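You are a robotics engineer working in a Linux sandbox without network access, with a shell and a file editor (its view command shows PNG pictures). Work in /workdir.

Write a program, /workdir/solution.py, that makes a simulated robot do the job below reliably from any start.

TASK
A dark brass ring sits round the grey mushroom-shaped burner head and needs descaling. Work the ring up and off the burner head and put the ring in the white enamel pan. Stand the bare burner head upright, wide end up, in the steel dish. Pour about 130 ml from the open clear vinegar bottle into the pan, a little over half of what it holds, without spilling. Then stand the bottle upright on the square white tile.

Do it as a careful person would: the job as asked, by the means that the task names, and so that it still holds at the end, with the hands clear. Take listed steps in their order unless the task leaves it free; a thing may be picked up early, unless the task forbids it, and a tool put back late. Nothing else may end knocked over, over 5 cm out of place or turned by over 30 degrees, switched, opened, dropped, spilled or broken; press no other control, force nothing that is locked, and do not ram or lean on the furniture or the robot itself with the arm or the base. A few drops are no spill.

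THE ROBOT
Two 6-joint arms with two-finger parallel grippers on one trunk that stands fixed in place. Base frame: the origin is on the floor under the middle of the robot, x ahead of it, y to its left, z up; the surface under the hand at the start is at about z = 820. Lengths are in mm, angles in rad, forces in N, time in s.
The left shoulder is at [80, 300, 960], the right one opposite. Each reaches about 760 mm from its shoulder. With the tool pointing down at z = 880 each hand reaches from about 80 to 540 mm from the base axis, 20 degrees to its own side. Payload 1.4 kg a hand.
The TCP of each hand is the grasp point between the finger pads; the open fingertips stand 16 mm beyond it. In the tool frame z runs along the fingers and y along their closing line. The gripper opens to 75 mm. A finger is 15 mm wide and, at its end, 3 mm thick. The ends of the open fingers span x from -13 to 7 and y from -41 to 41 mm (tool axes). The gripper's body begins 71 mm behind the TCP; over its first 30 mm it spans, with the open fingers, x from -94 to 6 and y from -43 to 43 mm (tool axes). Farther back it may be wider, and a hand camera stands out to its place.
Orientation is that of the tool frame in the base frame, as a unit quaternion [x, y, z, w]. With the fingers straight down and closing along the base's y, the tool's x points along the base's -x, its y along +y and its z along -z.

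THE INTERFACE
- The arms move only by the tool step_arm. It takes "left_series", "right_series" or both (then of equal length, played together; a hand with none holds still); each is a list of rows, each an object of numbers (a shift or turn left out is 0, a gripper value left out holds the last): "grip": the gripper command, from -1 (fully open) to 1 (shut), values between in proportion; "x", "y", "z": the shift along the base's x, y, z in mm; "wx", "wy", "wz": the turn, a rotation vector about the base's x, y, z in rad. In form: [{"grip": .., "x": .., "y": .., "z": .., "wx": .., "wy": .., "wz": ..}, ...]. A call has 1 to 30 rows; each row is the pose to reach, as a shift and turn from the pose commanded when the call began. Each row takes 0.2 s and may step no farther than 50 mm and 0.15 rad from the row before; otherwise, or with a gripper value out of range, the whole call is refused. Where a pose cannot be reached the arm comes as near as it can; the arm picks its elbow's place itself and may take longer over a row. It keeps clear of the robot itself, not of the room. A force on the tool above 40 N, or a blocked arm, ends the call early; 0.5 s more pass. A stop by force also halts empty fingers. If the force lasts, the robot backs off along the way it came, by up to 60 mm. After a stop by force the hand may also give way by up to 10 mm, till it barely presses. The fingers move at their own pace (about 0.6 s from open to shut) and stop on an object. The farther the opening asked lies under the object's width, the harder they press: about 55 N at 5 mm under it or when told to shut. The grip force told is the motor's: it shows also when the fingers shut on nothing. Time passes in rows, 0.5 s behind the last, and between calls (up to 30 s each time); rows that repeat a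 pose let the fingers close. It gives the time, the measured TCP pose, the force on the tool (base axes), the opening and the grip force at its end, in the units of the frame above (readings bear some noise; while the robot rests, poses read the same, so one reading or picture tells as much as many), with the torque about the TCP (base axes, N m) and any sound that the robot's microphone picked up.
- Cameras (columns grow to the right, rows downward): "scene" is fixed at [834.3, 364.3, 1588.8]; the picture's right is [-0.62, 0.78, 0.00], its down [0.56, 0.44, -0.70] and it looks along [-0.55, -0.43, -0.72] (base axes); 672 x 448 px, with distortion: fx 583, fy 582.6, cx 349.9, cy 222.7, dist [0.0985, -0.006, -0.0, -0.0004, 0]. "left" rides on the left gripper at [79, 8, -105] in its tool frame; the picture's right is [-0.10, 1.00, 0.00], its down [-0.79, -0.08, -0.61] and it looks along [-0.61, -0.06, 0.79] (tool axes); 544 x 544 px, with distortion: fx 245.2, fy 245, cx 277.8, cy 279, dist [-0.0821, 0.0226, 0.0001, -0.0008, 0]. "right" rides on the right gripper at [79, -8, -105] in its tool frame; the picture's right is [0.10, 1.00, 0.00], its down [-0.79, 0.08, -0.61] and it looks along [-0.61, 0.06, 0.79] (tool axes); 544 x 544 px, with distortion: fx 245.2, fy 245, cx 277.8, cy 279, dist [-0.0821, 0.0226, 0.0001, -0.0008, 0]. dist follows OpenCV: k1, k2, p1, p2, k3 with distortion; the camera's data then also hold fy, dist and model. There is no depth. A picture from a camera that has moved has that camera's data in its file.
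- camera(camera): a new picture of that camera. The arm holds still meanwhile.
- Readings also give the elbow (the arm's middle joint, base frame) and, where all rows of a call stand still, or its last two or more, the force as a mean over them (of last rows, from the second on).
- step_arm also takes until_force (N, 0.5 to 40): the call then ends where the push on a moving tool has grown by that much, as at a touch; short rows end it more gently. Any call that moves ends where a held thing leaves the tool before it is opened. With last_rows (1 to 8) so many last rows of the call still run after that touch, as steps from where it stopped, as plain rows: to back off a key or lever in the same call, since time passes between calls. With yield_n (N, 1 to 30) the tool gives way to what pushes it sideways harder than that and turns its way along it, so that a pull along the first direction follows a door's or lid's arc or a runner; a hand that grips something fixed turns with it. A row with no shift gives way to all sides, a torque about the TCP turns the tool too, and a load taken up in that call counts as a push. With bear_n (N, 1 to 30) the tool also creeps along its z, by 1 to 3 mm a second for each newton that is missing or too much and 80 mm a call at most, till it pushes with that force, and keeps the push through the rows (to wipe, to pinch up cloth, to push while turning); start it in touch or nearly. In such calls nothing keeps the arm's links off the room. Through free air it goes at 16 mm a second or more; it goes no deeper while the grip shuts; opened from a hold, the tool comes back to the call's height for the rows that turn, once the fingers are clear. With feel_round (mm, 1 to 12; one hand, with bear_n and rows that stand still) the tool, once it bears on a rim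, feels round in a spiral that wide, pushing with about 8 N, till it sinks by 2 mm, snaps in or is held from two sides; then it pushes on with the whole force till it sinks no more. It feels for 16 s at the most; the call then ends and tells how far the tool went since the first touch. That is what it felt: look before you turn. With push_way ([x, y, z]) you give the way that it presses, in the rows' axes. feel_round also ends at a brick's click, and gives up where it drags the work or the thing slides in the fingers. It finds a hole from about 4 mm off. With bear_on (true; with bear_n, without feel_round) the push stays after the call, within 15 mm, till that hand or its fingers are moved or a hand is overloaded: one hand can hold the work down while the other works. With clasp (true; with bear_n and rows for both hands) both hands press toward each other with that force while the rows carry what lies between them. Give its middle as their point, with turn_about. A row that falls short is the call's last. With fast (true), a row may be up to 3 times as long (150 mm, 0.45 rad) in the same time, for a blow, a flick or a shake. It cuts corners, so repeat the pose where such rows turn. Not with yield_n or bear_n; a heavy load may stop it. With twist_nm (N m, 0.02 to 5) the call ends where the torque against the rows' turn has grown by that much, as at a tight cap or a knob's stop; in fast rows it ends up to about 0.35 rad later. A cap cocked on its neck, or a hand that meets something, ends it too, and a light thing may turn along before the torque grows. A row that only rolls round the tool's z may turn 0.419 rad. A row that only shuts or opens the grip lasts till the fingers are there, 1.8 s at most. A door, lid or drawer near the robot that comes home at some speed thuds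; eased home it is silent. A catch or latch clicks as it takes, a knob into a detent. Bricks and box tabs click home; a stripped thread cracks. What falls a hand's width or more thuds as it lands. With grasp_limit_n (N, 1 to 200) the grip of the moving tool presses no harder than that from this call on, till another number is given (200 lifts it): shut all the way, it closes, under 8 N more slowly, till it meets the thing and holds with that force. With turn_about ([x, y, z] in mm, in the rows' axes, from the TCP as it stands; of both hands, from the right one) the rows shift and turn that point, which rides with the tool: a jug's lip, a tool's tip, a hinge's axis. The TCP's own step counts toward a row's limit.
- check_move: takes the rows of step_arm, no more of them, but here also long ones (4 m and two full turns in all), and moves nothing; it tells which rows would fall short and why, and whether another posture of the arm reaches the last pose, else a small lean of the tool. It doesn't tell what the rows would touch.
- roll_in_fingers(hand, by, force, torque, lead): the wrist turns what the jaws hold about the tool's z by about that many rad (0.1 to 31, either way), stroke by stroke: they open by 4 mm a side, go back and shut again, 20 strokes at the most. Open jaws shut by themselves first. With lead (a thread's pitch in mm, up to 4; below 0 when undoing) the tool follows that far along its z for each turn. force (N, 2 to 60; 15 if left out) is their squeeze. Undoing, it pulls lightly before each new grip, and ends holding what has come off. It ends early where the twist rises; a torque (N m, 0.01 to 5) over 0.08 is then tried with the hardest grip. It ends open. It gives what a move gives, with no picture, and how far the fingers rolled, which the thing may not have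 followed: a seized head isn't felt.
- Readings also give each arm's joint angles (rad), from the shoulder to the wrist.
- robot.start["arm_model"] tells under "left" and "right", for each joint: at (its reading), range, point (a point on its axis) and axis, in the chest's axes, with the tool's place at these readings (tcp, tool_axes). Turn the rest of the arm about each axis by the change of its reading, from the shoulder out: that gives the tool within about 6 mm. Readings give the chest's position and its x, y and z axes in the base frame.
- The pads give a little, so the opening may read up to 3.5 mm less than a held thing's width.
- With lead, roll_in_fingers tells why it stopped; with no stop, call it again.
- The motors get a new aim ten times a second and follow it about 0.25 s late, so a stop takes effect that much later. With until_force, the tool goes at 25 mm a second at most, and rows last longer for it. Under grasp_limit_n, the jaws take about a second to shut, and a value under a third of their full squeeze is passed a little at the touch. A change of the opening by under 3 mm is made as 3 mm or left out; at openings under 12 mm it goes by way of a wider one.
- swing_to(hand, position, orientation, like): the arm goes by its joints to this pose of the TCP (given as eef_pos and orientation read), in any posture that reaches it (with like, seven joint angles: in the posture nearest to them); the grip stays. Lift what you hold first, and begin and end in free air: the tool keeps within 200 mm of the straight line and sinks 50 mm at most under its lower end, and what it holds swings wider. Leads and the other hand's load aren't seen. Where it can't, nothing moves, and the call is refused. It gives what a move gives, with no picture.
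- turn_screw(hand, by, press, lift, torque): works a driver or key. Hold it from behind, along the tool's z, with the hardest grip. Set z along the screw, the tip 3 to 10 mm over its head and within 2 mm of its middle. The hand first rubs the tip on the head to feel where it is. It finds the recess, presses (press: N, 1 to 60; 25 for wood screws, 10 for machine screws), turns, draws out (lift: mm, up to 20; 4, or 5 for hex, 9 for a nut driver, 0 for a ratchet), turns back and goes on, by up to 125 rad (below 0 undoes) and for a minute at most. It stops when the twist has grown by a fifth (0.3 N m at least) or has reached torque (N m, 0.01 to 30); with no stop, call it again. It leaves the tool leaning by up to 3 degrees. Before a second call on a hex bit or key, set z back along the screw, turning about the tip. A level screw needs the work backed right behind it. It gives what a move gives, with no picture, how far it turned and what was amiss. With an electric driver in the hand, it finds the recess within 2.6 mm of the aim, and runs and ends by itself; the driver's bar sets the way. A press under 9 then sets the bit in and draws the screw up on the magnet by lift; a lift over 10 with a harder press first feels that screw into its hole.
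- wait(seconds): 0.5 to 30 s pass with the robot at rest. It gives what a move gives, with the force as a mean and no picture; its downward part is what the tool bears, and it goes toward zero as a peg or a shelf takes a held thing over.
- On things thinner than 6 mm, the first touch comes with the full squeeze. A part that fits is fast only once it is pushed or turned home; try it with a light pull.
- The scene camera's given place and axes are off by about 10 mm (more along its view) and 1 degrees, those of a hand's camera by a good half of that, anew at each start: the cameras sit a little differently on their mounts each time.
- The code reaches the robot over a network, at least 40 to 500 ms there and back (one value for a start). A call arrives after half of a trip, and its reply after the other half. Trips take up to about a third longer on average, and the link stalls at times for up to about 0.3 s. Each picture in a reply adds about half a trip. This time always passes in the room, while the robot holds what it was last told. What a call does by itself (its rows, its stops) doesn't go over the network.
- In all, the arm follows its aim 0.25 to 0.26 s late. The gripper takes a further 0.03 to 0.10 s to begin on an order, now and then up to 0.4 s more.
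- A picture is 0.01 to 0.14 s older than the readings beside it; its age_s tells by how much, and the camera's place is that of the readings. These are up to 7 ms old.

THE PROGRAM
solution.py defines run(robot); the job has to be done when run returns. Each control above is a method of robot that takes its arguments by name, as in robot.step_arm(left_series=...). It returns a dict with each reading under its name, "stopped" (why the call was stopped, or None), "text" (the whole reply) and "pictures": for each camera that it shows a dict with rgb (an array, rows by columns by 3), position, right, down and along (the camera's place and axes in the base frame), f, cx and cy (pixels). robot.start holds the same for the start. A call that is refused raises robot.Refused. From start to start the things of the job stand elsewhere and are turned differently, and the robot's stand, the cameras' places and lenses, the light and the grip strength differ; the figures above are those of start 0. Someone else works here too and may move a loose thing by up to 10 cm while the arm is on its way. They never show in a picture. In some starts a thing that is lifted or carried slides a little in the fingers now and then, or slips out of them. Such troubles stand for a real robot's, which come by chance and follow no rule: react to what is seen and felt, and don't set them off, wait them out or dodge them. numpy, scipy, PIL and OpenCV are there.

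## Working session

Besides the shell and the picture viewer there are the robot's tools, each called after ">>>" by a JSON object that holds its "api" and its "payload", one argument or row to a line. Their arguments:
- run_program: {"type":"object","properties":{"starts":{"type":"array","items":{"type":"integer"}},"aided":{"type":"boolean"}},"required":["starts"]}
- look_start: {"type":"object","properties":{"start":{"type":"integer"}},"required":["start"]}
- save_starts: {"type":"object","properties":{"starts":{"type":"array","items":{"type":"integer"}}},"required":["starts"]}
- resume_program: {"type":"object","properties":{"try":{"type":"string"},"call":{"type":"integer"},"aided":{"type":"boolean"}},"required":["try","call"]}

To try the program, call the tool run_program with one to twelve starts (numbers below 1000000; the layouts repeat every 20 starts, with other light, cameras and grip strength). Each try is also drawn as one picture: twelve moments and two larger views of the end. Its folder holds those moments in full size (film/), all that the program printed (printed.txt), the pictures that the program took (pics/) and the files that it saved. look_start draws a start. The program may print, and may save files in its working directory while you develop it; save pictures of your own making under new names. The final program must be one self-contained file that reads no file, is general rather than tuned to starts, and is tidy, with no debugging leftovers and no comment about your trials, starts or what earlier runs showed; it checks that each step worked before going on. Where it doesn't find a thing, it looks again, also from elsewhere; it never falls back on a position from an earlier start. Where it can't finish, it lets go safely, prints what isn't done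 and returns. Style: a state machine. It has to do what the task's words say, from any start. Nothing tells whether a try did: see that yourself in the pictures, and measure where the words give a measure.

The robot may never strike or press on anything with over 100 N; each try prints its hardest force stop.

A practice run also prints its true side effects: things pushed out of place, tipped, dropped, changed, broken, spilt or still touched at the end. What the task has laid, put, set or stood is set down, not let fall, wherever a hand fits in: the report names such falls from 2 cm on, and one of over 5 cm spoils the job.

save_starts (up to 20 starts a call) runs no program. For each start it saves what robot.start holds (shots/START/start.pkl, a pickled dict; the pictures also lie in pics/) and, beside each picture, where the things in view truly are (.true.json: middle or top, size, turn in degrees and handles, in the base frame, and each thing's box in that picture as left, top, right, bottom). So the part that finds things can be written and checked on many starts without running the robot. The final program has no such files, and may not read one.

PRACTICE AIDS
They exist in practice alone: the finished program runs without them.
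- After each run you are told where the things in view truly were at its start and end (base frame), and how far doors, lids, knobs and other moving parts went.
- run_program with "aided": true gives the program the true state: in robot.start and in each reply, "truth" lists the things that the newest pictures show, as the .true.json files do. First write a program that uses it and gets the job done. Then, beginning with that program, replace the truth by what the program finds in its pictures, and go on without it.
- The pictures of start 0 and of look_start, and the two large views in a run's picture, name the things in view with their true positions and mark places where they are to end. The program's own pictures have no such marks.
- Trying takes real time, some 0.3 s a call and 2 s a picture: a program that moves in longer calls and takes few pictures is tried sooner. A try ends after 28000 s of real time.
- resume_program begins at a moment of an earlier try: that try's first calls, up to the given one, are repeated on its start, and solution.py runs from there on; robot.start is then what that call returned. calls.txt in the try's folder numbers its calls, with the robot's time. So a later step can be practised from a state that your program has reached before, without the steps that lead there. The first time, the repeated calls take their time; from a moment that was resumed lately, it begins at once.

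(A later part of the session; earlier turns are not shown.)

View /workdir/v/a.png

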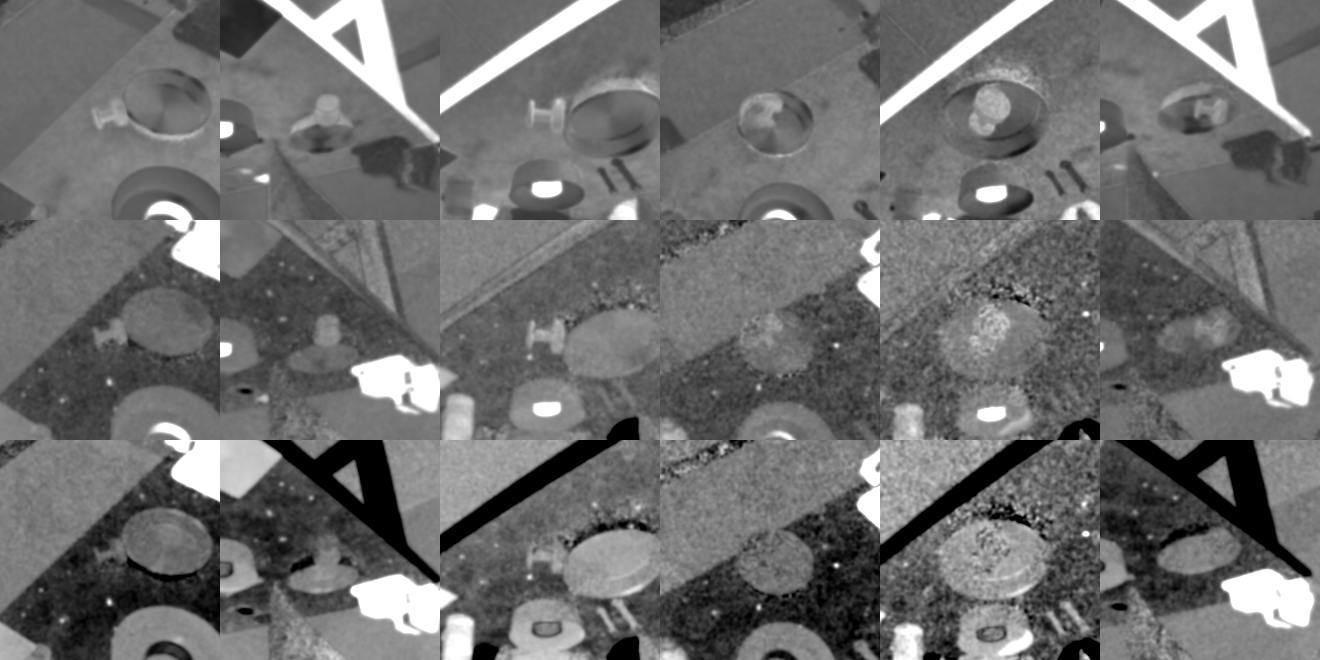

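```bash
cd /workdir; ls; wc -l p*.py core.py; cat build.sh; cat p1_vision.py
```

```text
__pycache__
ana1.py
ana10.py
ana11.py
ana12.py
ana13.py
ana14.py
ana15.py
ana16.py
ana17.py
ana2.py
ana3.py
ana4.py
ana5.py
ana6.py
ana7.py
ana8.py
ana9.py
build.sh
calls.py
core.py
crops.py
dev.py
dev_drop.py
dev_main.py
dev_pour.py
dev_weigh.py
devwrap.py
holds.py
jumps.py
kin.py
layouts.py
levels.py
mont.py
old
old_core.py
p1_vision.py
p2_hand.py
p3_world.py
p4_plan.py
p5_job.py
pics
pourdata.py
rec.py
runs
shots
solution.py
start0
story.py
summ.py
t_fall.py
t_fallen.py
t_plan.py
t_plan2.py
t_scene.py
t_watch.py
tr.py
v
vis.py
   492 p1_vision.py
   241 p2_hand.py
   208 p3_world.py
   294 p4_plan.py
   407 p5_job.py
    21 pourdata.py
  1642 core.py
  3305 total
#!/bin/sh
cd /workdir; cat p1_vision.py p2_hand.py p3_world.py p4_plan.py p5_job.py > core.py; python -c "import core"
"""Ring into the pan, burner head into the dish, vinegar into the pan, bottle onto the tile.

The things are found by fitting their outlines to the pictures. The same fits keep track of how
far each hand truly lies from its readings. The job itself is a state machine (class Job).
Lengths are in mm, angles in rad, all in the base frame unless said otherwise.
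"""
import collections
import copy
import functools
import itertools

import cv2
import numpy as np
from scipy.ndimage import gaussian_filter1d
from scipy.spatial.distance import cdist
from scipy.spatial.transform import Rotation

TABLE = 820.0
UP = np.array([0.0, 0.0, 1.0])
BENCH = ((300.0, 790.0), (-440.0, 330.0))       # where things are looked for: x range, y range

# Round things: convex parts, each a profile of (radius, height over the foot).
PROFILES = {
    "pan": [[(74.0, 4.0), (82.0, 55.0)]],
    "dish": [[(60.0, 0.0), (75.0, 42.0)]],
    "ring": [[(34.0, 0.0), (34.0, 35.3)]],
    "head": [[(20.0, 0.0), (20.0, 4.5)], [(8.0, 4.5), (8.0, 36.5)], [(24.0, 36.5), (24.0, 46.5)]],
    "bottle": [[(27.0, 1.0), (30.8, 5.0), (30.8, 115.0), (12.4, 152.0), (12.4, 175.0)]],
}
TILE_HALF = 45.0
RADIUS = {"pan": 82.0, "dish": 75.0, "ring": 34.0, "head": 24.0, "bottle": 31.0, "tile": 55.0}
HEIGHT = {"pan": 55.0, "dish": 42.0, "ring": 35.0, "head": 50.0, "bottle": 175.0, "tile": 6.0}
FLOOR = {"pan": 4.0, "dish": 14.0, "tile": 6.0}  # height at which other things stand on these
ON_SIDE = {"ring": 90.0, "head": 84.0}          # degrees of tilt at which these lie
FALLEN = {"ring": (22.0, 45.0, 68.0, 90.0), "head": (84.0, 180.0)}

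# What marks an outline: inside brighter, inside yellower, inside greener, inside olive, any edge.
CUES = {"pan": (1, 0, 0, 0, 0), "tile": (1, 0, 0, 0, 0), "ring": (0, 1, 0, 0, 0),
        "dish": (0, 0, 0, 0, 1), "head": (0, 0, 0, 0.6, 0.4), "bottle": (0, 0, 0.4, 0, 0.6),
        "finger": (-1, 0, 0, 0, 0)}

# Outline of a finger as its hand's camera sees it (tool frame, y from the pad's face).
FINGER = np.array([(5.6, 27.8, -58.6), (5.6, 7.6, -9.2), (5.7, 2.9, 15.6), (5.7, 0.5, 18.4),
                   (-7.3, -0.2, 15.3), (-49.3, 2.0, -32.5)])


def turn(vector):
    return Rotation.from_rotvec(vector).as_matrix()


def turn_vector(matrix):
    return Rotation.from_matrix(matrix).as_rotvec()


def unit(v):
    return v / np.maximum(np.linalg.norm(v, axis=-1, keepdims=True), 1e-9)


def heading(angle):
    """Level unit vector(s) at this angle from the x axis."""
    return np.stack([np.cos(angle), np.sin(angle), np.zeros_like(angle)], -1)


def flat_distance(a, b):
    return np.linalg.norm((np.asarray(a) - b)[..., :2], axis=-1)


def bearing_of(v):
    return np.arctan2(v[1], v[0])


def jacobian(function, x, step=0.01):
    """Value and forward-difference Jacobian of a function."""
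    value = function(x)
    return value, np.stack([(function(x + d) - value) / step for d in step * np.eye(len(x))], -1)


# ---------------------------------------------------------------------------------- shapes

class Thing:
    """A thing of the job: the middle of its foot (p) and its axes (R)."""

    def __init__(self, name, p, R=None):
        self.name = name
        self.p = np.array(p, float)
        self.R = np.eye(3) if R is None else R

    def to_base(self, local):
        return local @ self.R.T + self.p

    def to_local(self, points):
        return (points - self.p) @ self.R

    def moved(self, p, R):
        """The same thing, seen from a frame in which the present one lies at this pose."""
        return Thing(self.name, R @ self.p + p, R @ self.R)

    def shifted(self, shift):
        return Thing(self.name, self.p + shift, self.R)

    def middle(self):
        return self.to_base(HEIGHT[self.name] / 2 * UP)

    def tilt(self):
        """Angle of the thing's axis from the upright, in degrees."""
        return np.degrees(np.arccos(np.clip(self.R[2, 2], -1, 1)))

    def stands(self):
        return self.tilt() < 8

    def outline(self, eye, step):
        """Local points, tangents and outward directions of the edges that face the eye."""
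        eye = self.to_local(eye)
        if self.name == "tile":
            pieces = self._tile_edges(step)
        else:
            pieces = [piece for profile in PROFILES[self.name]
                      for piece in self._round_edges(profile, eye, step)]
        return [np.vstack(column) for column in zip(*pieces)]

    @staticmethod
    def _tile_edges(step):
        along = np.arange(4 - TILE_HALF, TILE_HALF - 3, step)[:, None]
        ones = np.ones_like(along)
        for out in heading(np.arange(4) * np.pi / 2):
            tangent = np.cross(UP, out)
            yield TILE_HALF * out + along * tangent + HEIGHT["tile"] * UP, ones * tangent, ones * out

    def _round_edges(self, profile, eye, step):
        distance, bearing = max(np.hypot(eye[0], eye[1]), 1.0), bearing_of(eye)
        is_stem = profile[0][0] < 10
        # A face shows where the cosine of the angle from the bearing is over its limit.
        limits = [-np.inf if eye[2] < profile[0][1] else np.inf]
        for (r0, z0), (r1, z1) in zip(profile, profile[1:]):
            limit = (r0 + (r1 - r0) / (z1 - z0) * (eye[2] - z0)) / distance
            limits.append(limit)
            count = int((z1 - z0) / step)
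            if abs(limit) < 1 and count and self.name != "dish":
                share = (np.arange(count)[:, None] + 0.5) / count
                for out in heading(bearing + np.array([1, -1]) * np.arccos(limit)):
                    low, high = out * r0 + z0 * UP, out * r1 + z1 * UP
                    yield (low + share * (high - low), np.tile(unit(high - low), (count, 1)),
                           np.tile(out, (count, 1)))
        limits.append(-np.inf if eye[2] > profile[-1][1] else np.inf)
        middle = (profile[0][1] + profile[-1][1]) / 2
        for k, (r, z) in enumerate(profile):
            is_top = k == len(profile) - 1
            if is_stem or (self.name == "dish" and not is_top) or (r < 15 and not is_top):
                continue
            angles = np.arange(0, 2 * np.pi, step / r)
            below, above = (np.cos(angles - bearing) > limits[k + j] for j in (0, 1))
            rim_shows = is_top and self.name in ("pan", "dish", "head")
            shown = below | above if rim_shows else below ^ above
            out = heading(angles[shown])
            points, tangents = out * r + z * UP, np.cross(UP, out)
            across = unit(np.cross(tangents, eye - points))
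            across *= np.sign((across * (points - middle * UP)).sum(1))[:, None]
            yield points, tangents, np.where((below ^ above)[shown, None], across, out)

    def hides(self, points, eye, margin):
        """Which of the points this thing hides from the eye."""
        hidden = np.zeros(len(points), bool)
        start = self.to_local(points)
        way = self.to_local(eye) - start
        rise = np.where(abs(way[:, 2]) < 1e-6, 1e-6, way[:, 2])
        nearest = -(start * way)[:, :2].sum(1) / np.maximum((way[:, :2] ** 2).sum(1), 1e-9)
        for profile in PROFILES.get(self.name, ()):
            r, z = np.array(profile).T
            at_foot, at_top = (z[0] - start[:, 2]) / rise, (z[-1] - start[:, 2]) / rise
            first = np.maximum(np.minimum(at_foot, at_top), 0)
            last = np.minimum(np.maximum(at_foot, at_top), 1)
            closest = start + way * np.clip(nearest, first, last)[:, None]
            hit = (first < last) & (flat_distance(closest, 0)
                                    < np.interp(closest[:, 2], z, r) + margin)
            if self.name in FLOOR:
                leaves = flat_distance(start + way * at_top[:, None], 0)
                by_wall = (start[:, 2] < z[-1]) & ((at_top < 0) | (leaves > r[-1] - 2 - margin))
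                hit = np.where(flat_distance(start, 0) < r[-1] - 4, by_wall, hit)
            hidden |= hit
        return hidden

    def distance(self, points):
        """Distance of points from the thing's material, below 0 within it."""
        local = self.to_local(points)
        r, z = flat_distance(local, 0), local[..., 2]
        if self.name in ("pan", "dish"):
            wall_r, wall_z = np.array(PROFILES[self.name][0]).T
            aside = abs(r - np.interp(z, wall_z, wall_r) + 1) - 1
            aside = np.where(r < wall_r[0], np.minimum(aside, z - FLOOR[self.name]), aside)
        elif self.name == "bottle":
            aside = r - np.interp(z, (115, 152), (31, 13))
        else:
            aside = r - RADIUS[self.name]
        beyond = np.maximum(z - HEIGHT[self.name], -z)
        return np.where((aside > 0) & (beyond > 0), np.hypot(aside, beyond),
                        np.maximum(aside, beyond))


class Fingers(Thing):
    """The two fingers of a hand, in its tool frame."""

    def __init__(self, width):
        super().__init__("finger", np.zeros(3))
        self.width = width

    def outline(self, eye, step):
        pieces = []
        for side in (1, -1):
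            corners = (FINGER + [0, self.width / 2, 0]) * [1, side, 1]
            for a, b in zip(corners, corners[1:]):
                count = max(1, int(np.linalg.norm(b - a) / (2 * step)))
                points = a + (np.arange(count)[:, None] + 0.5) / count * (b - a)
                pieces.append((points, np.tile(unit(b - a), (count, 1)),
                               side * unit(np.cross(b - a, eye - points))))
        return [np.vstack(column) for column in zip(*pieces)]


def floor_under(name, points, others):
    """The points, raised or lowered to the surface on which this thing would rest there."""
    z = np.full(np.shape(points)[:-1], TABLE)
    for other in others:
        if other.name in FLOOR and name not in FLOOR:
            z[flat_distance(points, other.p) < 0.8 * RADIUS[other.name]] = TABLE + FLOOR[other.name]
    return np.concatenate([points[..., :2], z[..., None]], -1)


def laid(name, spot, tilt=0.0, yaw=0.0):
    """The thing at rest with its middle over a spot, its top leaning toward yaw by tilt degrees."""
    angle = np.radians(tilt)
    R = turn(yaw * UP) @ turn((0.0, angle, 0.0))
    lowest = min(z * np.cos(angle) - r * np.sin(angle) for r, z in np.vstack(PROFILES[name])) if tilt else 0
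    return Thing(name, spot - HEIGHT[name] / 2 * np.sin(angle) * heading(yaw) - lowest * UP, R)


def attitudes(name, fallen):
    """The pairs of tilt and yaw that a search tries."""
    if name == "tile":
        return [(0.0, yaw) for yaw in np.radians(np.arange(0, 90, 7.5))]
    return [(tilt, yaw) for tilt in (0.0, *(FALLEN.get(name, ()) if fallen else ())) for yaw in
            np.linspace(0, 2 * np.pi, 1 + int(17.5 * np.sin(np.radians(tilt))), endpoint=False)]


# -------------------------------------------------------------------------------- pictures

class View:
    """A picture with its camera's place (p) and axes (R: right, down, along)."""

    def __init__(self, camera, picture):
        self.camera = camera
        self.p = np.array(picture["position"], float)
        self.R = Rotation.from_matrix(
            np.c_[picture["right"], picture["down"], picture["along"]]).as_matrix()
        self.focal = np.array([picture["f"], picture.get("fy", picture["f"])])
        self.centre = np.array([picture["cx"], picture["cy"]])
        self.dist = np.array(picture.get("dist", np.zeros(5)), float)
        self.image = cv2.GaussianBlur(np.asarray(picture["rgb"], np.float32) / 255, (0, 0), 0.7)
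        self.free = np.zeros(self.image.shape[:2], np.uint8)     # pixels that show the room
        self.free[4:-4, 4:-4] = 1
        self.placed = None      # the camera's pose as a function of its error state
        self.blockers = []      # things in the hands, which may hide others
        self._maps = {}

    def pixels(self, seen):
        """Pixels of points given in the camera's axes."""
        depth = np.maximum(seen[..., 2], 1.0)
        x, y = np.clip(seen[..., 0] / depth, -2, 2), np.clip(seen[..., 1] / depth, -2, 2)
        k1, k2, p1, p2, k3 = self.dist
        r2 = x * x + y * y
        gain = 1 + r2 * (k1 + r2 * (k2 + r2 * k3))
        return np.stack([x * gain + 2 * p1 * x * y + p2 * (r2 + 2 * x * x),
                         y * gain + 2 * p2 * x * y + p1 * (r2 + 2 * y * y)],
                        -1) * self.focal + self.centre

    def project(self, points):
        return self.pixels((points - self.p) @ self.R)

    def blank_out(self, points, margin):
        """Marks the pixels within the hull of these points as showing nothing of use."""
        points = points[(points - self.p) @ self.R[:, 2] > 20]
        if len(points) < 3:
            return
        hull = cv2.convexHull(np.rint(self.project(points)).astype(np.int32))
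        cv2.fillConvexPoly(self.free, hull, 0)
        cv2.polylines(self.free, [hull], True, 0, 2 * margin)

    @staticmethod
    def nearest(image, uv):
        rows = np.clip(np.rint(uv[..., 1]), 0, image.shape[0] - 1).astype(int)
        columns = np.clip(np.rint(uv[..., 0]), 0, image.shape[1] - 1).astype(int)
        return image[rows, columns]

    def sample(self, uv):
        """Colours at a two-dimensional array of pixels."""
        uv = uv.astype(np.float32)
        return cv2.remap(self.image, uv[..., 0], uv[..., 1], cv2.INTER_LINEAR,
                         borderMode=cv2.BORDER_REPLICATE)

    def edge_maps(self, blur):
        """Direction fields of the edges, two channels for each of the CUES."""
        if not self._maps:
            red, green, blue = np.log(self.image + 0.08).transpose(2, 0, 1)
            olive = cv2.GaussianBlur(1.5 * green - 0.5 * red - blue, (0, 0), 1.2)
            olive = np.interp(olive - np.median(olive), (-0.02, 0.12, 0.3), (0.0, 0.14, 0.0))
            fields = []
            for channel, smooth, faint in (((red + green + blue) / 3, 0.6, 0.06),
                                           ((red + green) / 2 - blue, 1.0, 0.04),
                                           (green - red, 1.5, 0.01),
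                                           (olive.astype(np.float32), 1.0, 0.004)):
                channel = cv2.GaussianBlur(channel, (0, 0), smooth)
                slope = (cv2.Sobel(channel, cv2.CV_32F, 1, 0)
                         + 1j * cv2.Sobel(channel, cv2.CV_32F, 0, 1)) / 8
                fields.append(-slope / np.hypot(abs(slope), faint))
                if len(fields) == 1:
                    any_edge = slope ** 2 / (abs(slope) ** 2 + 0.018 ** 2)
            parts = [part * self.free for f in fields + [any_edge] for part in (f.real, f.imag)]
            self._maps[0] = np.dstack(parts).astype(np.float32)
        if blur not in self._maps:
            self._maps[blur] = cv2.GaussianBlur(self._maps[0], (0, 0), blur)
        return self._maps[blur]

    @staticmethod
    def cue_weights(name, normals):
        *signed, edge = CUES[name]
        x, y = normals.T
        return np.c_[np.kron(signed, normals), edge * (x * x - y * y), edge * 2 * x * y].astype(np.float32)

    def agreement(self, uv, weights, blur):
        """How well edges lie under these pixels, from about 0 to 1, for each pixel."""
        return np.einsum("...nk,nk->...n", self.nearest(self.edge_maps(blur), uv), weights)

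    def edges(self, thing, others=(), spacing=4.0, framed=True):
        """Local points and pixel normals of the visible outline, and the share of it they are."""
        step = np.clip(spacing * np.linalg.norm(thing.p - self.p) / self.focal[0], 1.5, 12.0)
        local, tangents, outward = thing.outline(self.p, step)
        points = thing.to_base(local)
        uv = self.project(points)
        normals = unit(self.project(thing.to_base(local + 0.3 * tangents)) - uv) @ [[0, -1], [1, 0]]
        out = self.project(thing.to_base(local + 0.3 * outward)) - uv
        normals *= np.where((normals * out).sum(1) < 0, -1, 1)[:, None]
        shown = self.nearest(self.free, uv) > 0 if framed else np.ones(len(uv), bool)
        if thing.name == "head":
            shown &= ~thing.hides(thing.to_base(local + 1.5 * outward), self.p, 0.0)
        for other in [*others, *self.blockers]:
            if other.name != thing.name:
                shown &= ~other.hides(points, self.p, 2.0)
        return local[shown], normals[shown], shown.mean()

    def support(self, thing, others=()):
        """Agreement of the picture with the thing's visible outline, and the visible share."""
        local, normals, share = self.edges(thing, others)
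        if len(local) < 8:
            return 0.0, 0.0
        uv = self.project(thing.to_base(local))
        return self.agreement(uv, self.cue_weights(thing.name, normals), 1.0).mean(), share

    def scan(self, thing, shifts, others):
        """For each shift of a thing: the agreement of its outline, and the share that shows."""
        local, normals, _ = self.edges(thing, (), 6.0, framed=False)
        if len(local) < 8:
            return np.zeros((2, len(shifts)))
        points = thing.to_base(local) + shifts[:, None]
        uv = self.project(points)
        free = self.nearest(self.free, uv) > 0
        for other in others:
            free[free] = ~other.hides(points[free], self.p, 2.0)
        agreement = self.agreement(uv, self.cue_weights(thing.name, normals), 2.0)
        return (agreement * free).mean(1), free.mean(1)

    def match(self, name, uv, normals, reach):
        """The best edge within reach of each pixel along its normal: its distance and a weight."""
        offsets = np.arange(-reach - 3, reach + 3.01, 0.5)
        line = uv[:, None] + offsets[:, None] * normals[:, None]
        aside = (normals @ [[0, 1], [-1, 0]])[:, None]
        colour = sum(self.sample(line + k * aside) for k in (-1.5, 0, 1.5)) / 3

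        def slope(values):
            return 2 * gaussian_filter1d(values, 1.4, axis=1, order=1)

        change, level = slope(colour), colour.mean((1, 2))[:, None] + 0.1
        if name == "ring":
            strength = -0.7 * slope((colour[..., :2].mean(2) - colour[..., 2])
                                    / (colour.mean(2) + 0.08))
        elif CUES[name][0]:
            strength = -CUES[name][0] * change.mean(2) / level
        else:
            strength = np.sqrt((change ** 2).mean(2)
                               + 9 * (change[..., 1] - change[..., 0]) ** 2) / level
        peaks = ((strength >= np.roll(strength, 1, 1)) & (strength > np.roll(strength, -1, 1))
                 & (abs(offsets) <= reach) & (strength > 0))
        merit = np.where(peaks, np.sqrt(abs(strength)) * np.exp(-0.5 * (offsets / reach) ** 2), -1)
        best, rows = np.clip(merit.argmax(1), 1, len(offsets) - 2), np.arange(len(uv))
        before, top, after = (strength[rows, best + k] for k in (-1, 0, 1))
        fine = 0.25 * np.clip((before - after) / np.minimum(before - 2 * top + after, -1e-9), -1, 1)
        weight = np.where(peaks[rows, best], top ** 2 / (top ** 2 + 0.025 ** 2), 0.0)
        return offsets[best] + fine, weight


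def fit(view, model, mean, covariance, others=()):
    """Lays outlines on a picture's edges, starting from a Gaussian belief about a state.

    model(state) gives the camera's pose and a list of things; the others only hide parts.
    Leaves the view at its fitted pose and returns the new mean and covariance.
    """
    root = np.linalg.cholesky(covariance)
    z, information = np.zeros(len(mean)), np.eye(len(mean))

    def outlines(spacing):
        (view.p, view.R), things = model(mean + root @ z)
        local, normals, _ = zip(*(view.edges(t, [*things, *others], spacing) for t in things))

        def pixels(state):
            (p, R), moved = model(mean + root @ state)
            return view.pixels((np.vstack([t.to_base(a) for t, a in zip(moved, local)]) - p) @ R)

        uv, slopes = jacobian(pixels, z)
        names = np.repeat([t.name for t in things], [len(a) for a in local])
        return names, uv, np.vstack(normals), slopes

    for reach in (None, 5.0, 3.0, 2.5):
        names, uv, normals, slopes = outlines(4.0 if reach else 6.0)
        if len(uv) < 10:
            break
        J = np.einsum("nk,nks->ns", normals, slopes)
        if reach is None:
            weights = np.vstack([view.cue_weights(name, normals[names == name])
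                                 for name in dict.fromkeys(names)])
            ways = np.linalg.svd(J, full_matrices=False)[2][:8].T
            z = ways @ best_mixture(view, uv, slopes @ ways, weights)
            continue
        gaps, weights = np.zeros(len(uv)), np.zeros(len(uv))
        for name in set(names):
            own = names == name
            gaps[own], weights[own] = view.match(name, uv[own], normals[own], reach)
        change = np.zeros(len(z))
        for _ in range(5):
            weighted = J.T * weights / (1 + ((J @ change - gaps) / (0.25 * reach)) ** 2)
            information = np.eye(len(z)) + weighted @ J
            change = np.linalg.solve(information, weighted @ gaps - z)
        z = z + change
    view.p, view.R = model(mean + root @ z)[0]
    return mean + root @ z, root @ np.linalg.solve(information, root.T)


def best_mixture(view, uv, ways, weights):
    """Searches the mixture of some unit-normal ways of shifting pixels that lays them on edges."""
    random = np.random.default_rng(0)

    def merit(tries, blur):
        shifted = uv + np.tensordot(tries, ways, (1, 2))
        return view.agreement(shifted, weights, blur).mean(1) * np.exp(-0.012 * (tries ** 2).sum(1))

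    tries = 1.2 * random.normal(size=(2500, ways.shape[2]))
    tries[0] = 0
    for blur, spread in ((4.0, 0.35), (4.0, 0.2), (2.0, 0.15), (2.0, 0.08), (1.0, 0.05)):
        tries = np.repeat(tries[np.argsort(-merit(tries, blur))[:16]], 25, 0)
        tries += spread * random.normal(size=tries.shape) * (np.arange(400) % 25 > 0)[:, None]
    return tries[merit(tries, 1.0).argmax()]


def fit_free(view, thing, spread, others=()):
    """The thing as it fits the picture best, free to tilt and shift by about (rad, mm)."""
    camera, pivot = (view.p, view.R), thing.middle()

    def model(x):
        Q = turn(x[:3])
        return camera, [thing.moved(pivot - Q @ pivot + x[3:], Q)]

    return model(fit(view, model, np.zeros(6), np.diag(np.repeat(spread, 3) ** 2), others)[0])[1][0]


def search(views, name, area, others, fallen=False):
    """The likeliest pose of a thing within ((x0, x1), (y0, y1)), or None."""
    others = [other for other in others if other.name != name]
    cell = np.array([(x, y, 0.0) for x, y in itertools.product(np.arange(-26, 28, 4), repeat=2)])
    best, best_merit = None, 0.0
    for x, y in itertools.product(*(np.arange(low + 28, high + 28, 56.0) for low, high in area)):
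        centre = np.array([x, y, TABLE])
        spots = floor_under(name, centre + cell, others)
        for other in others:
            if {name, other.name} != {"ring", "head"}:
                room = 0.85 * (RADIUS[name] + RADIUS[other.name])
                spots = spots[(flat_distance(spots, other.p) > room) | (abs(spots[:, 2] - other.p[2]) > 1)]
        covers = [[other for other in others if other.hides(centre[None], view.p, 40 + HEIGHT[name])[0]]
                  for view in views]
        for attitude in attitudes(name, fallen) if len(spots) else ():
            thing, shifts = laid(name, centre, *attitude), spots - centre
            total, shown = np.sum([view.scan(thing, shifts, cover)
                                   for view, cover in zip(views, covers)], 0)
            merit = total / (shown + 0.35)
            if merit.max() > best_merit:
                best, best_merit = thing.shifted(shifts[merit.argmax()]), merit.max()
    return best
```

```bash
cd /workdir; cat p2_hand.py p3_world.py
```

```text
# ----------------------------------------------------------------------------------- hands

STICTION = np.radians([0.19, 0.39, 0.37, 0.31, 0.28, 0.23])     # lead that gets a joint moving
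STIFFNESS = np.array([80e3, 80e3, 80e3, 10e3, 10e3, 10e3])      # N mm per rad
WEIGHT = {"ring": 0.6, "head": 1.0, "bottle": 2.5}              # N
OPEN = 75.0
SQUEEZE = 80.0          # N; under a limit the fingers close gently
FINGER_EDGES = [[(6, 2, 17), (6, 8, -9), (6, 28, -58), (6, 28, -71)], [(6, 0, 17), (6, 0, -71)],
                [(-7, 2, 16), (-85, 26, -62), (-85, 0, -71)]]
BODY = np.array(list(itertools.product((-94, -60, -27, 6), (-43, -14, 14, 43), (-71, -101))), float)
LINK_RADIUS = 45.0
SPARE = np.array([0.03, 0.03, 0.13, 0.03, 0.12, 0.03])          # range that plans leave unused


class Trouble(Exception):
    """A step did not go as planned."""


def spaced(corners, step):
    """Points along a chain of lines, no farther apart than the step."""
    corners = np.array(corners, float)
    return np.vstack([np.linspace(a, b, 1 + int(np.ceil(np.linalg.norm(b - a) / step)))
                      for a, b in zip(corners, corners[1:])])


def tool_axes(bearing, pitch):
    """Fingers pointing at this bearing and this far under the level, the camera below them."""
    along = np.cos(pitch) * heading(bearing) - np.sin(pitch) * UP
    across = heading(bearing + np.pi / 2)
    return np.c_[np.cross(across, along), across, along]


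def between(start, goal, share):
    (p0, R0), (p1, R1) = start, goal
    return p0 + share * (p1 - p0), turn(share * turn_vector(R1 @ R0.T)) @ R0


def angle_about(axis, a, b):
    """The turn about an axis that takes a toward b."""
    return np.arctan2(np.linalg.det([axis, a, b]), a @ b - (a @ axis) * (b @ axis))


def gap(start, goal):
    """Distance and angle between two poses."""
    return np.linalg.norm(goal[0] - start[0]), np.linalg.norm(turn_vector(goal[1] @ start[1].T))


def span(start, goal):
    """The length of a move, a turn counting as the way of a point 250 mm out."""
    shift, angle = gap(start, goal)
    return max(shift, 250 * angle)


class Arm:
    """The kinematics of one arm."""

    def __init__(self, model, chest):
        self.used = [k for k, axis in enumerate(model["axis"]) if np.linalg.norm(axis) > 0.5]
        self.rest, self.range, points, axes = (np.array(model[key], float)[self.used]
                                               for key in ("at", "range", "point", "axis"))
        self.points, self.axes = points + chest, unit(axes)
        upper, fore = np.diff(self.points[1:4], axis=0)
        self.bend = angle_about(self.axes[2], upper, fore)
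        self.range[2, 0] = self.rest[2] - self.bend + 0.12      # keeps the elbow bent
        self.range[4] += (0.1, -0.1)                            # and the wrist's axes apart
        self.tool = (np.array(model["tcp"]) + chest,
                     Rotation.from_matrix(np.transpose(model["tool_axes"])).as_matrix())

    def chain(self, q):
        """The tool's pose and a point and the axis of each joint."""
        R, shift = np.eye(3), np.zeros(3)
        points, axes = np.empty((6, 3)), np.empty((6, 3))
        for k, Q in enumerate(turn(self.axes * (q - self.rest)[:, None])):
            points[k], axes[k] = R @ self.points[k] + shift, R @ self.axes[k]
            R = R @ Q
            shift = points[k] - R @ self.points[k]
        return R @ self.tool[0] + shift, R @ self.tool[1], points, axes

    def pose(self, q):
        return self.chain(q)[:2]

    def solve(self, pose):
        """The joint angles for this pose, or None if it is out of reach."""
        base, shoulder, elbow, wrist, fifth, sixth = self.points
        upright, across, _, _, yaw, roll = self.axes
        centre = sixth + (fifth - sixth) @ roll * roll
        Q = pose[1] @ self.tool[1].T
        wanted = pose[0] + Q @ (centre - self.tool[0]) - base
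        swing = angle_about(upright, centre - base, wanted)
        wanted, Q = turn(-swing * upright) @ wanted + base, turn(-swing * upright) @ Q
        pitch = angle_about(across, roll, Q @ roll)
        Q = turn(-pitch * across) @ Q
        swivel = angle_about(yaw, roll, Q @ roll)
        twist = angle_about(roll, across, turn(-swivel * yaw) @ Q @ across)
        upper, fore = elbow - shoulder, wrist - elbow
        chord = wanted - turn(pitch * across) @ (centre - wrist) - shoulder
        a, b, c = np.linalg.norm([upper, fore, chord], axis=1)
        bend = np.arccos(np.clip((c * c - a * a - b * b) / (2 * a * b), -1, 1)) - self.bend
        lift = angle_about(across, upper + turn(bend * across) @ fore, chord)
        q = self.rest + (swing, lift, bend, pitch - lift - bend, swivel, twist)
        q = (q - self.range[:, 0]) % (2 * np.pi) + self.range[:, 0]
        return q if np.all(q < self.range[:, 1]) else None

    def sag(self, q, weight):
        """How far the joints give way under a weight in the hand."""
        p, _, points, axes = self.chain(q)
        return -weight * np.cross(axes, p - points)[:, 2] / STIFFNESS


class Hand:
    """One arm with its gripper. Its poses are the true ones, as far as the cameras tell."""

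    def __init__(self, robot, side, on_reply):
        self.robot, self.side, self.on_reply = robot, side, on_reply
        self.sign = 1.0 if side == "left" else -1.0
        self.arm = Arm(robot.start["arm_model"][side], np.array(robot.start["chest position"]))
        self.base = self.arm.points[0] * [1, 1, 0]
        self.error = np.zeros(9)    # true minus read: six joint angles and a shift
        self.mount = None           # the camera's pose in the tool frame
        self.held = None            # the thing in the fingers, in the tool frame
        self.weight = 0.0           # the load that the commands allow for
        self.read(robot.start)
        self.aim = self.q           # joint angles of the commanded pose
        self.lean = np.zeros(6)     # side of its friction band that each joint was pushed to

    def read(self, reply):
        self.q = np.array(reply[self.side + "_joint angles"], float)[self.arm.used]
        self.width = reply[self.side + "_grip_width"]

    def pose_at(self, q, error):
        p, R = self.arm.pose(q + error[:6])
        return p + error[6:], R

    def pose(self):
        return self.pose_at(self.q, self.error)

    def joints(self, pose):
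        """The readings at which the tool truly has this pose, or None."""
        q = self.arm.solve((pose[0] - self.error[6:], pose[1]))
        return None if q is None else q - self.error[:6]

    def reaches(self, pose):
        """Whether the tool can have this pose with some range to spare."""
        q, (low, high) = self.joints(pose), self.arm.range.T
        return q is not None and np.all((q > low + SPARE) & (q < high - SPARE))

    def bearing(self, point):
        return bearing_of(point - self.base)

    def station(self, radius, inward, z, pitch, swivel=0.0):
        """A pose given about the arm's own base, with angles in degrees toward the middle."""
        bearing, swivel = -self.sign * np.radians([inward, swivel])
        return (self.base + radius * heading(bearing) + z * UP,
                tool_axes(bearing + swivel, np.radians(pitch)))

    def finger_points(self, width):
        points = np.vstack([spaced(edge, 12.0) for edge in FINGER_EDGES]) + [0, width / 2, 0]
        return [points, points * [1, -1, 1]]

    def balls(self, width, held):
        """Centres in the tool frame and radii of balls that stand for the hand and its load."""
        camera = np.array([82.0, 8 * self.sign, -111.0])
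        groups = [(np.vstack([*self.finger_points(width), BODY]), 0.0), (camera[None], 20.0),
                  (spaced([(10, 0, -125), camera], 20.0), 10.0),
                  (spaced([(-44, 0, -110), (-44, 0, -190)], 27.0), 40.0)]
        if held:
            radius, rim = RADIUS[held.name], heading(np.arange(12) * np.pi / 6)
            circles = [(radius, 0), (radius, HEIGHT[held.name])] if held.name != "bottle" else [
                (radius, 0), (radius, 40), (radius, 80), (radius, 115), (13, 152), (13, 175)]
            groups.append((held.to_base(np.vstack([r * rim + z * UP for r, z in circles])), 0.0))
        return (np.vstack([points for points, _ in groups]),
                np.concatenate([np.full(len(points), radius) for points, radius in groups]))

    def link_points(self, q):
        return spaced(self.arm.chain(q)[2][1:5], 40.0)

    def follow(self, poses, weight=None, trimmed=False):
        """Moves through the poses, one a row, leading each joint by its friction and load.

        A trimmed move also keeps whatever further lead the joints have at its start.
        """
        weight = self.weight if weight is None else weight
        q, lean, aims = self.q, self.lean, [self.aim]
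        bias = trimmed * (self.aim - q - STICTION * lean + self.arm.sag(q, self.weight))
        for k, pose in enumerate(poses):
            before, q = q, self.joints(pose)
            if q is None:
                raise Trouble(f"the {self.side} hand cannot reach its aim")
            lean = np.where(abs(q - before) > 0.001, np.sign(q - before), lean)
            load = np.interp(k + 1, (0, min(4, len(poses))), (self.weight, weight))
            aim = q + STICTION * lean - self.arm.sag(q, load) + bias
            shift, angle = gap(self.arm.pose(aims[-1]), self.arm.pose(aim))
            aims.extend(np.linspace(aims[-1], aim, 2 + int(max(shift / 42, angle / 0.12)))[1:])
        self.lean, self.weight = lean, weight
        for first in range(1, len(aims), 30):
            p0, R0 = self.arm.pose(self.aim)
            self.send([dict(zip(("x", "y", "z", "wx", "wy", "wz"),
                                map(float, np.r_[p - p0, turn_vector(R @ R0.T)])))
                       for p, R in map(self.arm.pose, aims[first:first + 30])])
            self.aim = aims[first:first + 30][-1]

    def send(self, rows, **options):
        try:
            reply = self.robot.step_arm(**{self.side + "_series": rows}, **options)
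        except self.robot.Refused as refusal:
            raise Trouble(f"a move was refused: {refusal}") from refusal
        self.on_reply(reply)
        if reply["stopped"]:
            # The command is now where the arm stopped, and a load has drawn the arm below that.
            sag = self.arm.sag(self.q, self.weight if self.width > 10 else 0.0)
            self.lean = np.clip(sag / STICTION, -1, 1)
            self.aim = self.q + STICTION * self.lean - sag
            raise Trouble(reply["stopped"])

    def glide(self, waypoints, speed=120.0, weight=None):
        """Moves in straight lines, easing in and out of each waypoint."""
        poses, start = [], self.pose()
        for goal in waypoints:
            count = 2 + int(span(start, goal) / (0.2 * speed))
            shares = (1 - np.cos(np.pi * np.arange(1, count + 1) / count)) / 2
            poses += [between(start, goal, share) for share in shares]
            start = goal
        self.follow(poses, weight)

    def settle(self, pose, tolerance=1.5):
        """Corrects what the soft joints have left of a move."""
        for _ in range(4):
            shift, angle = gap(self.pose(), pose)
            if max(shift, 120 * angle) < tolerance:
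                return
            self.follow([between(self.pose(), pose, 0.6), pose], trimmed=True)

    def shut(self):
        self.send([{"grip": 1.0}] * 2, grasp_limit_n=SQUEEZE)

    def open(self, width):
        self.held = None
        if abs(self.width - width) > 3:
            self.send([{"grip": 1 - 2 * width / OPEN}] * 2)


# ----------------------------------------------------------------------------------- world

NAMES = ("pan", "ring", "head", "tile", "dish", "bottle")
SLOTS = {"left": slice(0, 9), "right": slice(9, 18), "scene": slice(18, 24),
         **{name: slice(24 + 6 * k, 30 + 6 * k) for k, name in enumerate(NAMES)}}
HAND_SPREAD = np.r_[np.radians([0.7, 0.5, 0.5, 1.5, 1.5, 1.5]), 2.0, 2.0, 3.0]
HAND_DRIFT = np.r_[np.radians([0.03, 0.05, 0.05, 0.15, 0.15, 0.15]), 0.6, 0.6, 0.6]
SCENE_SPREAD = np.r_[np.radians([1.0, 1.0, 1.0]), 12.0, 12.0, 12.0]
THING_DRIFT = np.array([0.6, 0.6, 0.0, 0.0, 0.0, 0.005])
SURE = {"pan": 0.55, "ring": 0.38, "head": 0.4, "tile": 0.55, "dish": 0.4, "bottle": 0.25}
REFUTED = 0.8           # share of SURE under which a known thing is doubted
CUBE = np.array(list(itertools.product((-1.0, 1.0), repeat=3)))


class World:
    """One Gaussian belief about the errors of hands and cameras and the places of the things."""

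    def __init__(self, robot):
        self.robot = robot
        self.hands = {side: Hand(robot, side, self.read) for side in ("left", "right")}
        self.mean = np.zeros(24 + 6 * len(NAMES))
        self.covariance = np.diag(np.r_[HAND_SPREAD, HAND_SPREAD, SCENE_SPREAD,
                                        np.ones(6 * len(NAMES))] ** 2)
        self.axes = {}          # of each thing that has been found; its state is a place and a turn
        self.ring_lifted = False
        self.doubted = set()    # things that are no longer seen where they were
        self.views = {}         # the last view of each camera
        self.mounts = {side: [] for side in self.hands}
        self.given_mount = {}
        for side in self.hands:
            view = View(side, robot.start["pictures"][side])
            R = Rotation.from_quat(robot.start[side + "_orientation"]).as_matrix()
            self.given_mount[side] = ((view.p - robot.start[side + "_eef_pos"]) @ R, R.T @ view.R)
            self.find_mount(view)

    def read(self, reply):
        for hand in self.hands.values():
            hand.read(reply)

    def other(self, hand):
        return self.hands["left" if hand.side == "right" else "right"]

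    def thing(self, name, state=None):
        x = (self.mean if state is None else state)[SLOTS[name]]
        return Thing(name, x[:3], turn(x[3:]) @ self.axes[name])

    def things(self, state=None, doubted=True):
        return [self.thing(name, state) for name in self.axes if doubted or name not in self.doubted]

    def knows(self, name):
        return name in self.axes and name not in self.doubted

    def put(self, thing, spread):
        slot = SLOTS[thing.name]
        loose = (0.01, 1e-4, 1e-4, 0.1) if thing.stands() else (3.0, 0.1, 0.1, 0.1)
        self.mean[slot] = *thing.p, 0, 0, 0
        self.covariance[slot, :] = self.covariance[:, slot] = 0
        self.covariance[slot, slot] = np.diag(np.square((spread, spread, *loose)))
        self.axes[thing.name] = thing.R
        self.doubted.discard(thing.name)

    def let_go(self, thing, spread):
        """Notes where a thing has left the fingers: it will stand there, or lie on its side."""
        spot = floor_under(thing.name, thing.middle(), self.things())
        tilt = ON_SIDE.get(thing.name, 0.0) if thing.tilt() > 45 else 0.0
        self.put(laid(thing.name, spot, tilt, bearing_of(thing.R[:, 2])), spread)

    def ringed(self):
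        """Whether the ring sits round the head, which is then hard to make out."""
        return self.knows("ring") and (not self.ring_lifted or "head" in self.axes and flat_distance(
            self.thing("head").p, self.thing("ring").middle()) < 20)

    def take_up(self, name):
        """Strikes a thing that has been gripped; what stood within it may have been pushed."""
        if name == "ring" and self.ringed():
            self.let_go(Thing("head", self.thing("ring").middle()), 5.0)
        self.ring_lifted |= name == "ring"
        self.doubted.discard(name)
        del self.axes[name]

    def find_mount(self, view):
        """Tells from the outline of the fingers how a hand's camera truly sits."""
        hand, (p, R) = self.hands[view.camera], self.given_mount[view.camera]
        fingers = Fingers(hand.width)

        def model(x):
            return (p + x[3:], R @ turn(x[:3])), [fingers]

        spread = np.array([0.006, 0.006, 0.006, 5.0, 3.0, 5.0])
        self.mounts[hand.side].append(fit(view, model, np.zeros(6), np.diag(spread ** 2))[0])
        hand.mount = model(np.median(self.mounts[hand.side], 0))[0]

    def picture(self, camera):
        """A new view, with the robot's own parts blanked out."""
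        picture = self.robot.camera(camera=camera)["pictures"][camera]
        view, slot = View(camera, picture), SLOTS[camera]
        if camera == "scene":
            p0, R0 = view.p, view.R
            view.placed = lambda x: (p0 + x[slot][3:], R0 @ turn(x[slot][:3]))
        else:
            owner = self.hands[camera]
            if not owner.held and len(self.mounts[camera]) < 3:
                self.find_mount(View(camera, picture))
            q, mount = owner.q, owner.mount

            def placed(x):
                p, R = owner.pose_at(q, x[slot])
                return p + R @ mount[0], R @ mount[1]

            view.placed = placed
        view.p, view.R = view.placed(self.mean)
        for hand in self.hands.values():
            p, R = hand.pose()
            for part in (*hand.finger_points(hand.width), BODY):
                view.blank_out(part @ R.T + p, 4)
            if hand.side != camera:
                joints = np.vstack([hand.arm.chain(hand.q)[2][1:5], p + R @ (-44, 0, -120)])
                for ends in zip(joints, joints[1:]):
                    view.blank_out(np.vstack([end + 32 * CUBE for end in ends]), 4)
                view.blank_out(p + (hand.mount[0] + 18 * CUBE) @ R.T, 4)
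            if hand.held:
                view.blockers.append(hand.held.moved(p, R))
        self.views[camera] = view
        return view

    def absorb(self, views):
        """The belief after these views; the stored one stays as it is."""
        drift = np.r_[HAND_DRIFT, HAND_DRIFT, 0.02 * SCENE_SPREAD, np.tile(THING_DRIFT, len(NAMES))]
        mean, covariance = self.mean, self.covariance + np.diag(drift ** 2)
        if self.things(doubted=False):
            for view in views:
                mean, covariance = fit(view, lambda x: (view.placed(x), self.things(x, False)),
                                       mean, covariance)
        return mean, covariance

    def evidence(self, name, views, state):
        """Mean support for a thing in the views, and how many whole outlines they show of it."""
        things = self.things(state, False)
        marks = []
        for view in views:
            view.p, view.R = view.placed(state)
            marks.append(view.support(self.thing(name, state), things))
        support, share = np.array(marks).T
        return support @ share / max(share.sum(), 1e-6), share.sum()

    def look(self, cameras, sought=NAMES):
        """Takes pictures, checks the known things in them and searches for missing ones."""
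        self.views.clear()
        views = [self.picture(camera) for camera in cameras]
        belief = self.absorb(views)
        evidence = {t.name: self.evidence(t.name, views, belief[0]) for t in self.things(None, False)}
        gone = {name for name, (support, seen) in evidence.items()
                if seen > 0.3 and support < REFUTED * SURE[name]}
        if self.ringed() and "ring" not in gone:
            gone.discard("head")
        if gone:
            self.doubted |= gone
            belief = self.absorb(views)
        in_hand = [hand.held.name for hand in self.hands.values() if hand.held]
        for name in sought:
            if not self.knows(name) and name not in in_hand:
                belief = self.seek(name, views, belief)
        self.mean, self.covariance = belief
        for side, hand in self.hands.items():
            hand.error = self.mean[SLOTS[side]].copy()
        for view in views:
            view.p, view.R = view.placed(self.mean)

    def seek(self, name, views, belief):
        """Searches near a thing's last place, then everywhere. Returns the belief after that."""
        if name == "head" and self.ringed():
            self.let_go(Thing("head", self.thing("ring", belief[0]).middle()), 5.0)
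            return self.absorb(views)
        areas, seen_before = [BENCH], name in self.axes
        if seen_before:
            areas.insert(0, [(c - 140, c + 140) for c in self.thing(name).p[:2]])
        for area in areas:
            for view in views:
                view.p, view.R = view.placed(belief[0])
            found = search(views, name, area, self.things(belief[0], False), fallen=seen_before)
            if found is None:
                continue
            before = copy.deepcopy((self.mean, self.covariance, self.axes, self.doubted))
            self.put(found, 15.0 if len(self.axes) < 2 else 6.0)
            trial = self.absorb(views)
            support, seen = self.evidence(name, views, trial[0])
            if seen > 0.25 * len(views) and support > SURE[name] + 0.03:
                return trial
            self.mean, self.covariance, self.axes, self.doubted = before
        return belief

    def glance(self, camera, name):
        """A view laid on the things that stand flat and firm, or None if this one is gone."""
        view = self.picture(camera)
        p, R = view.p, view.R
        marks = [thing for thing in self.things(doubted=False) if thing.name in FLOOR]
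        fit(view, lambda x: ((p + x[3:], R @ turn(x[:3])), marks), np.zeros(6),
            np.diag(np.repeat((0.008, 3.0), 3) ** 2))
        return view if view.support(self.thing(name), marks)[0] > REFUTED * SURE[name] else None

    def check_hold(self, hand):
        """Measures in the hand's last view how the held thing lies in the fingers."""
        view, (p, R) = self.views[hand.side], hand.pose()
        thing = fit_free(view, hand.held.moved(p, R), (0.06, 4.0))
        if view.support(thing)[0] > SURE[thing.name]:
            hand.held = thing.moved(-p @ R, R.T)
```

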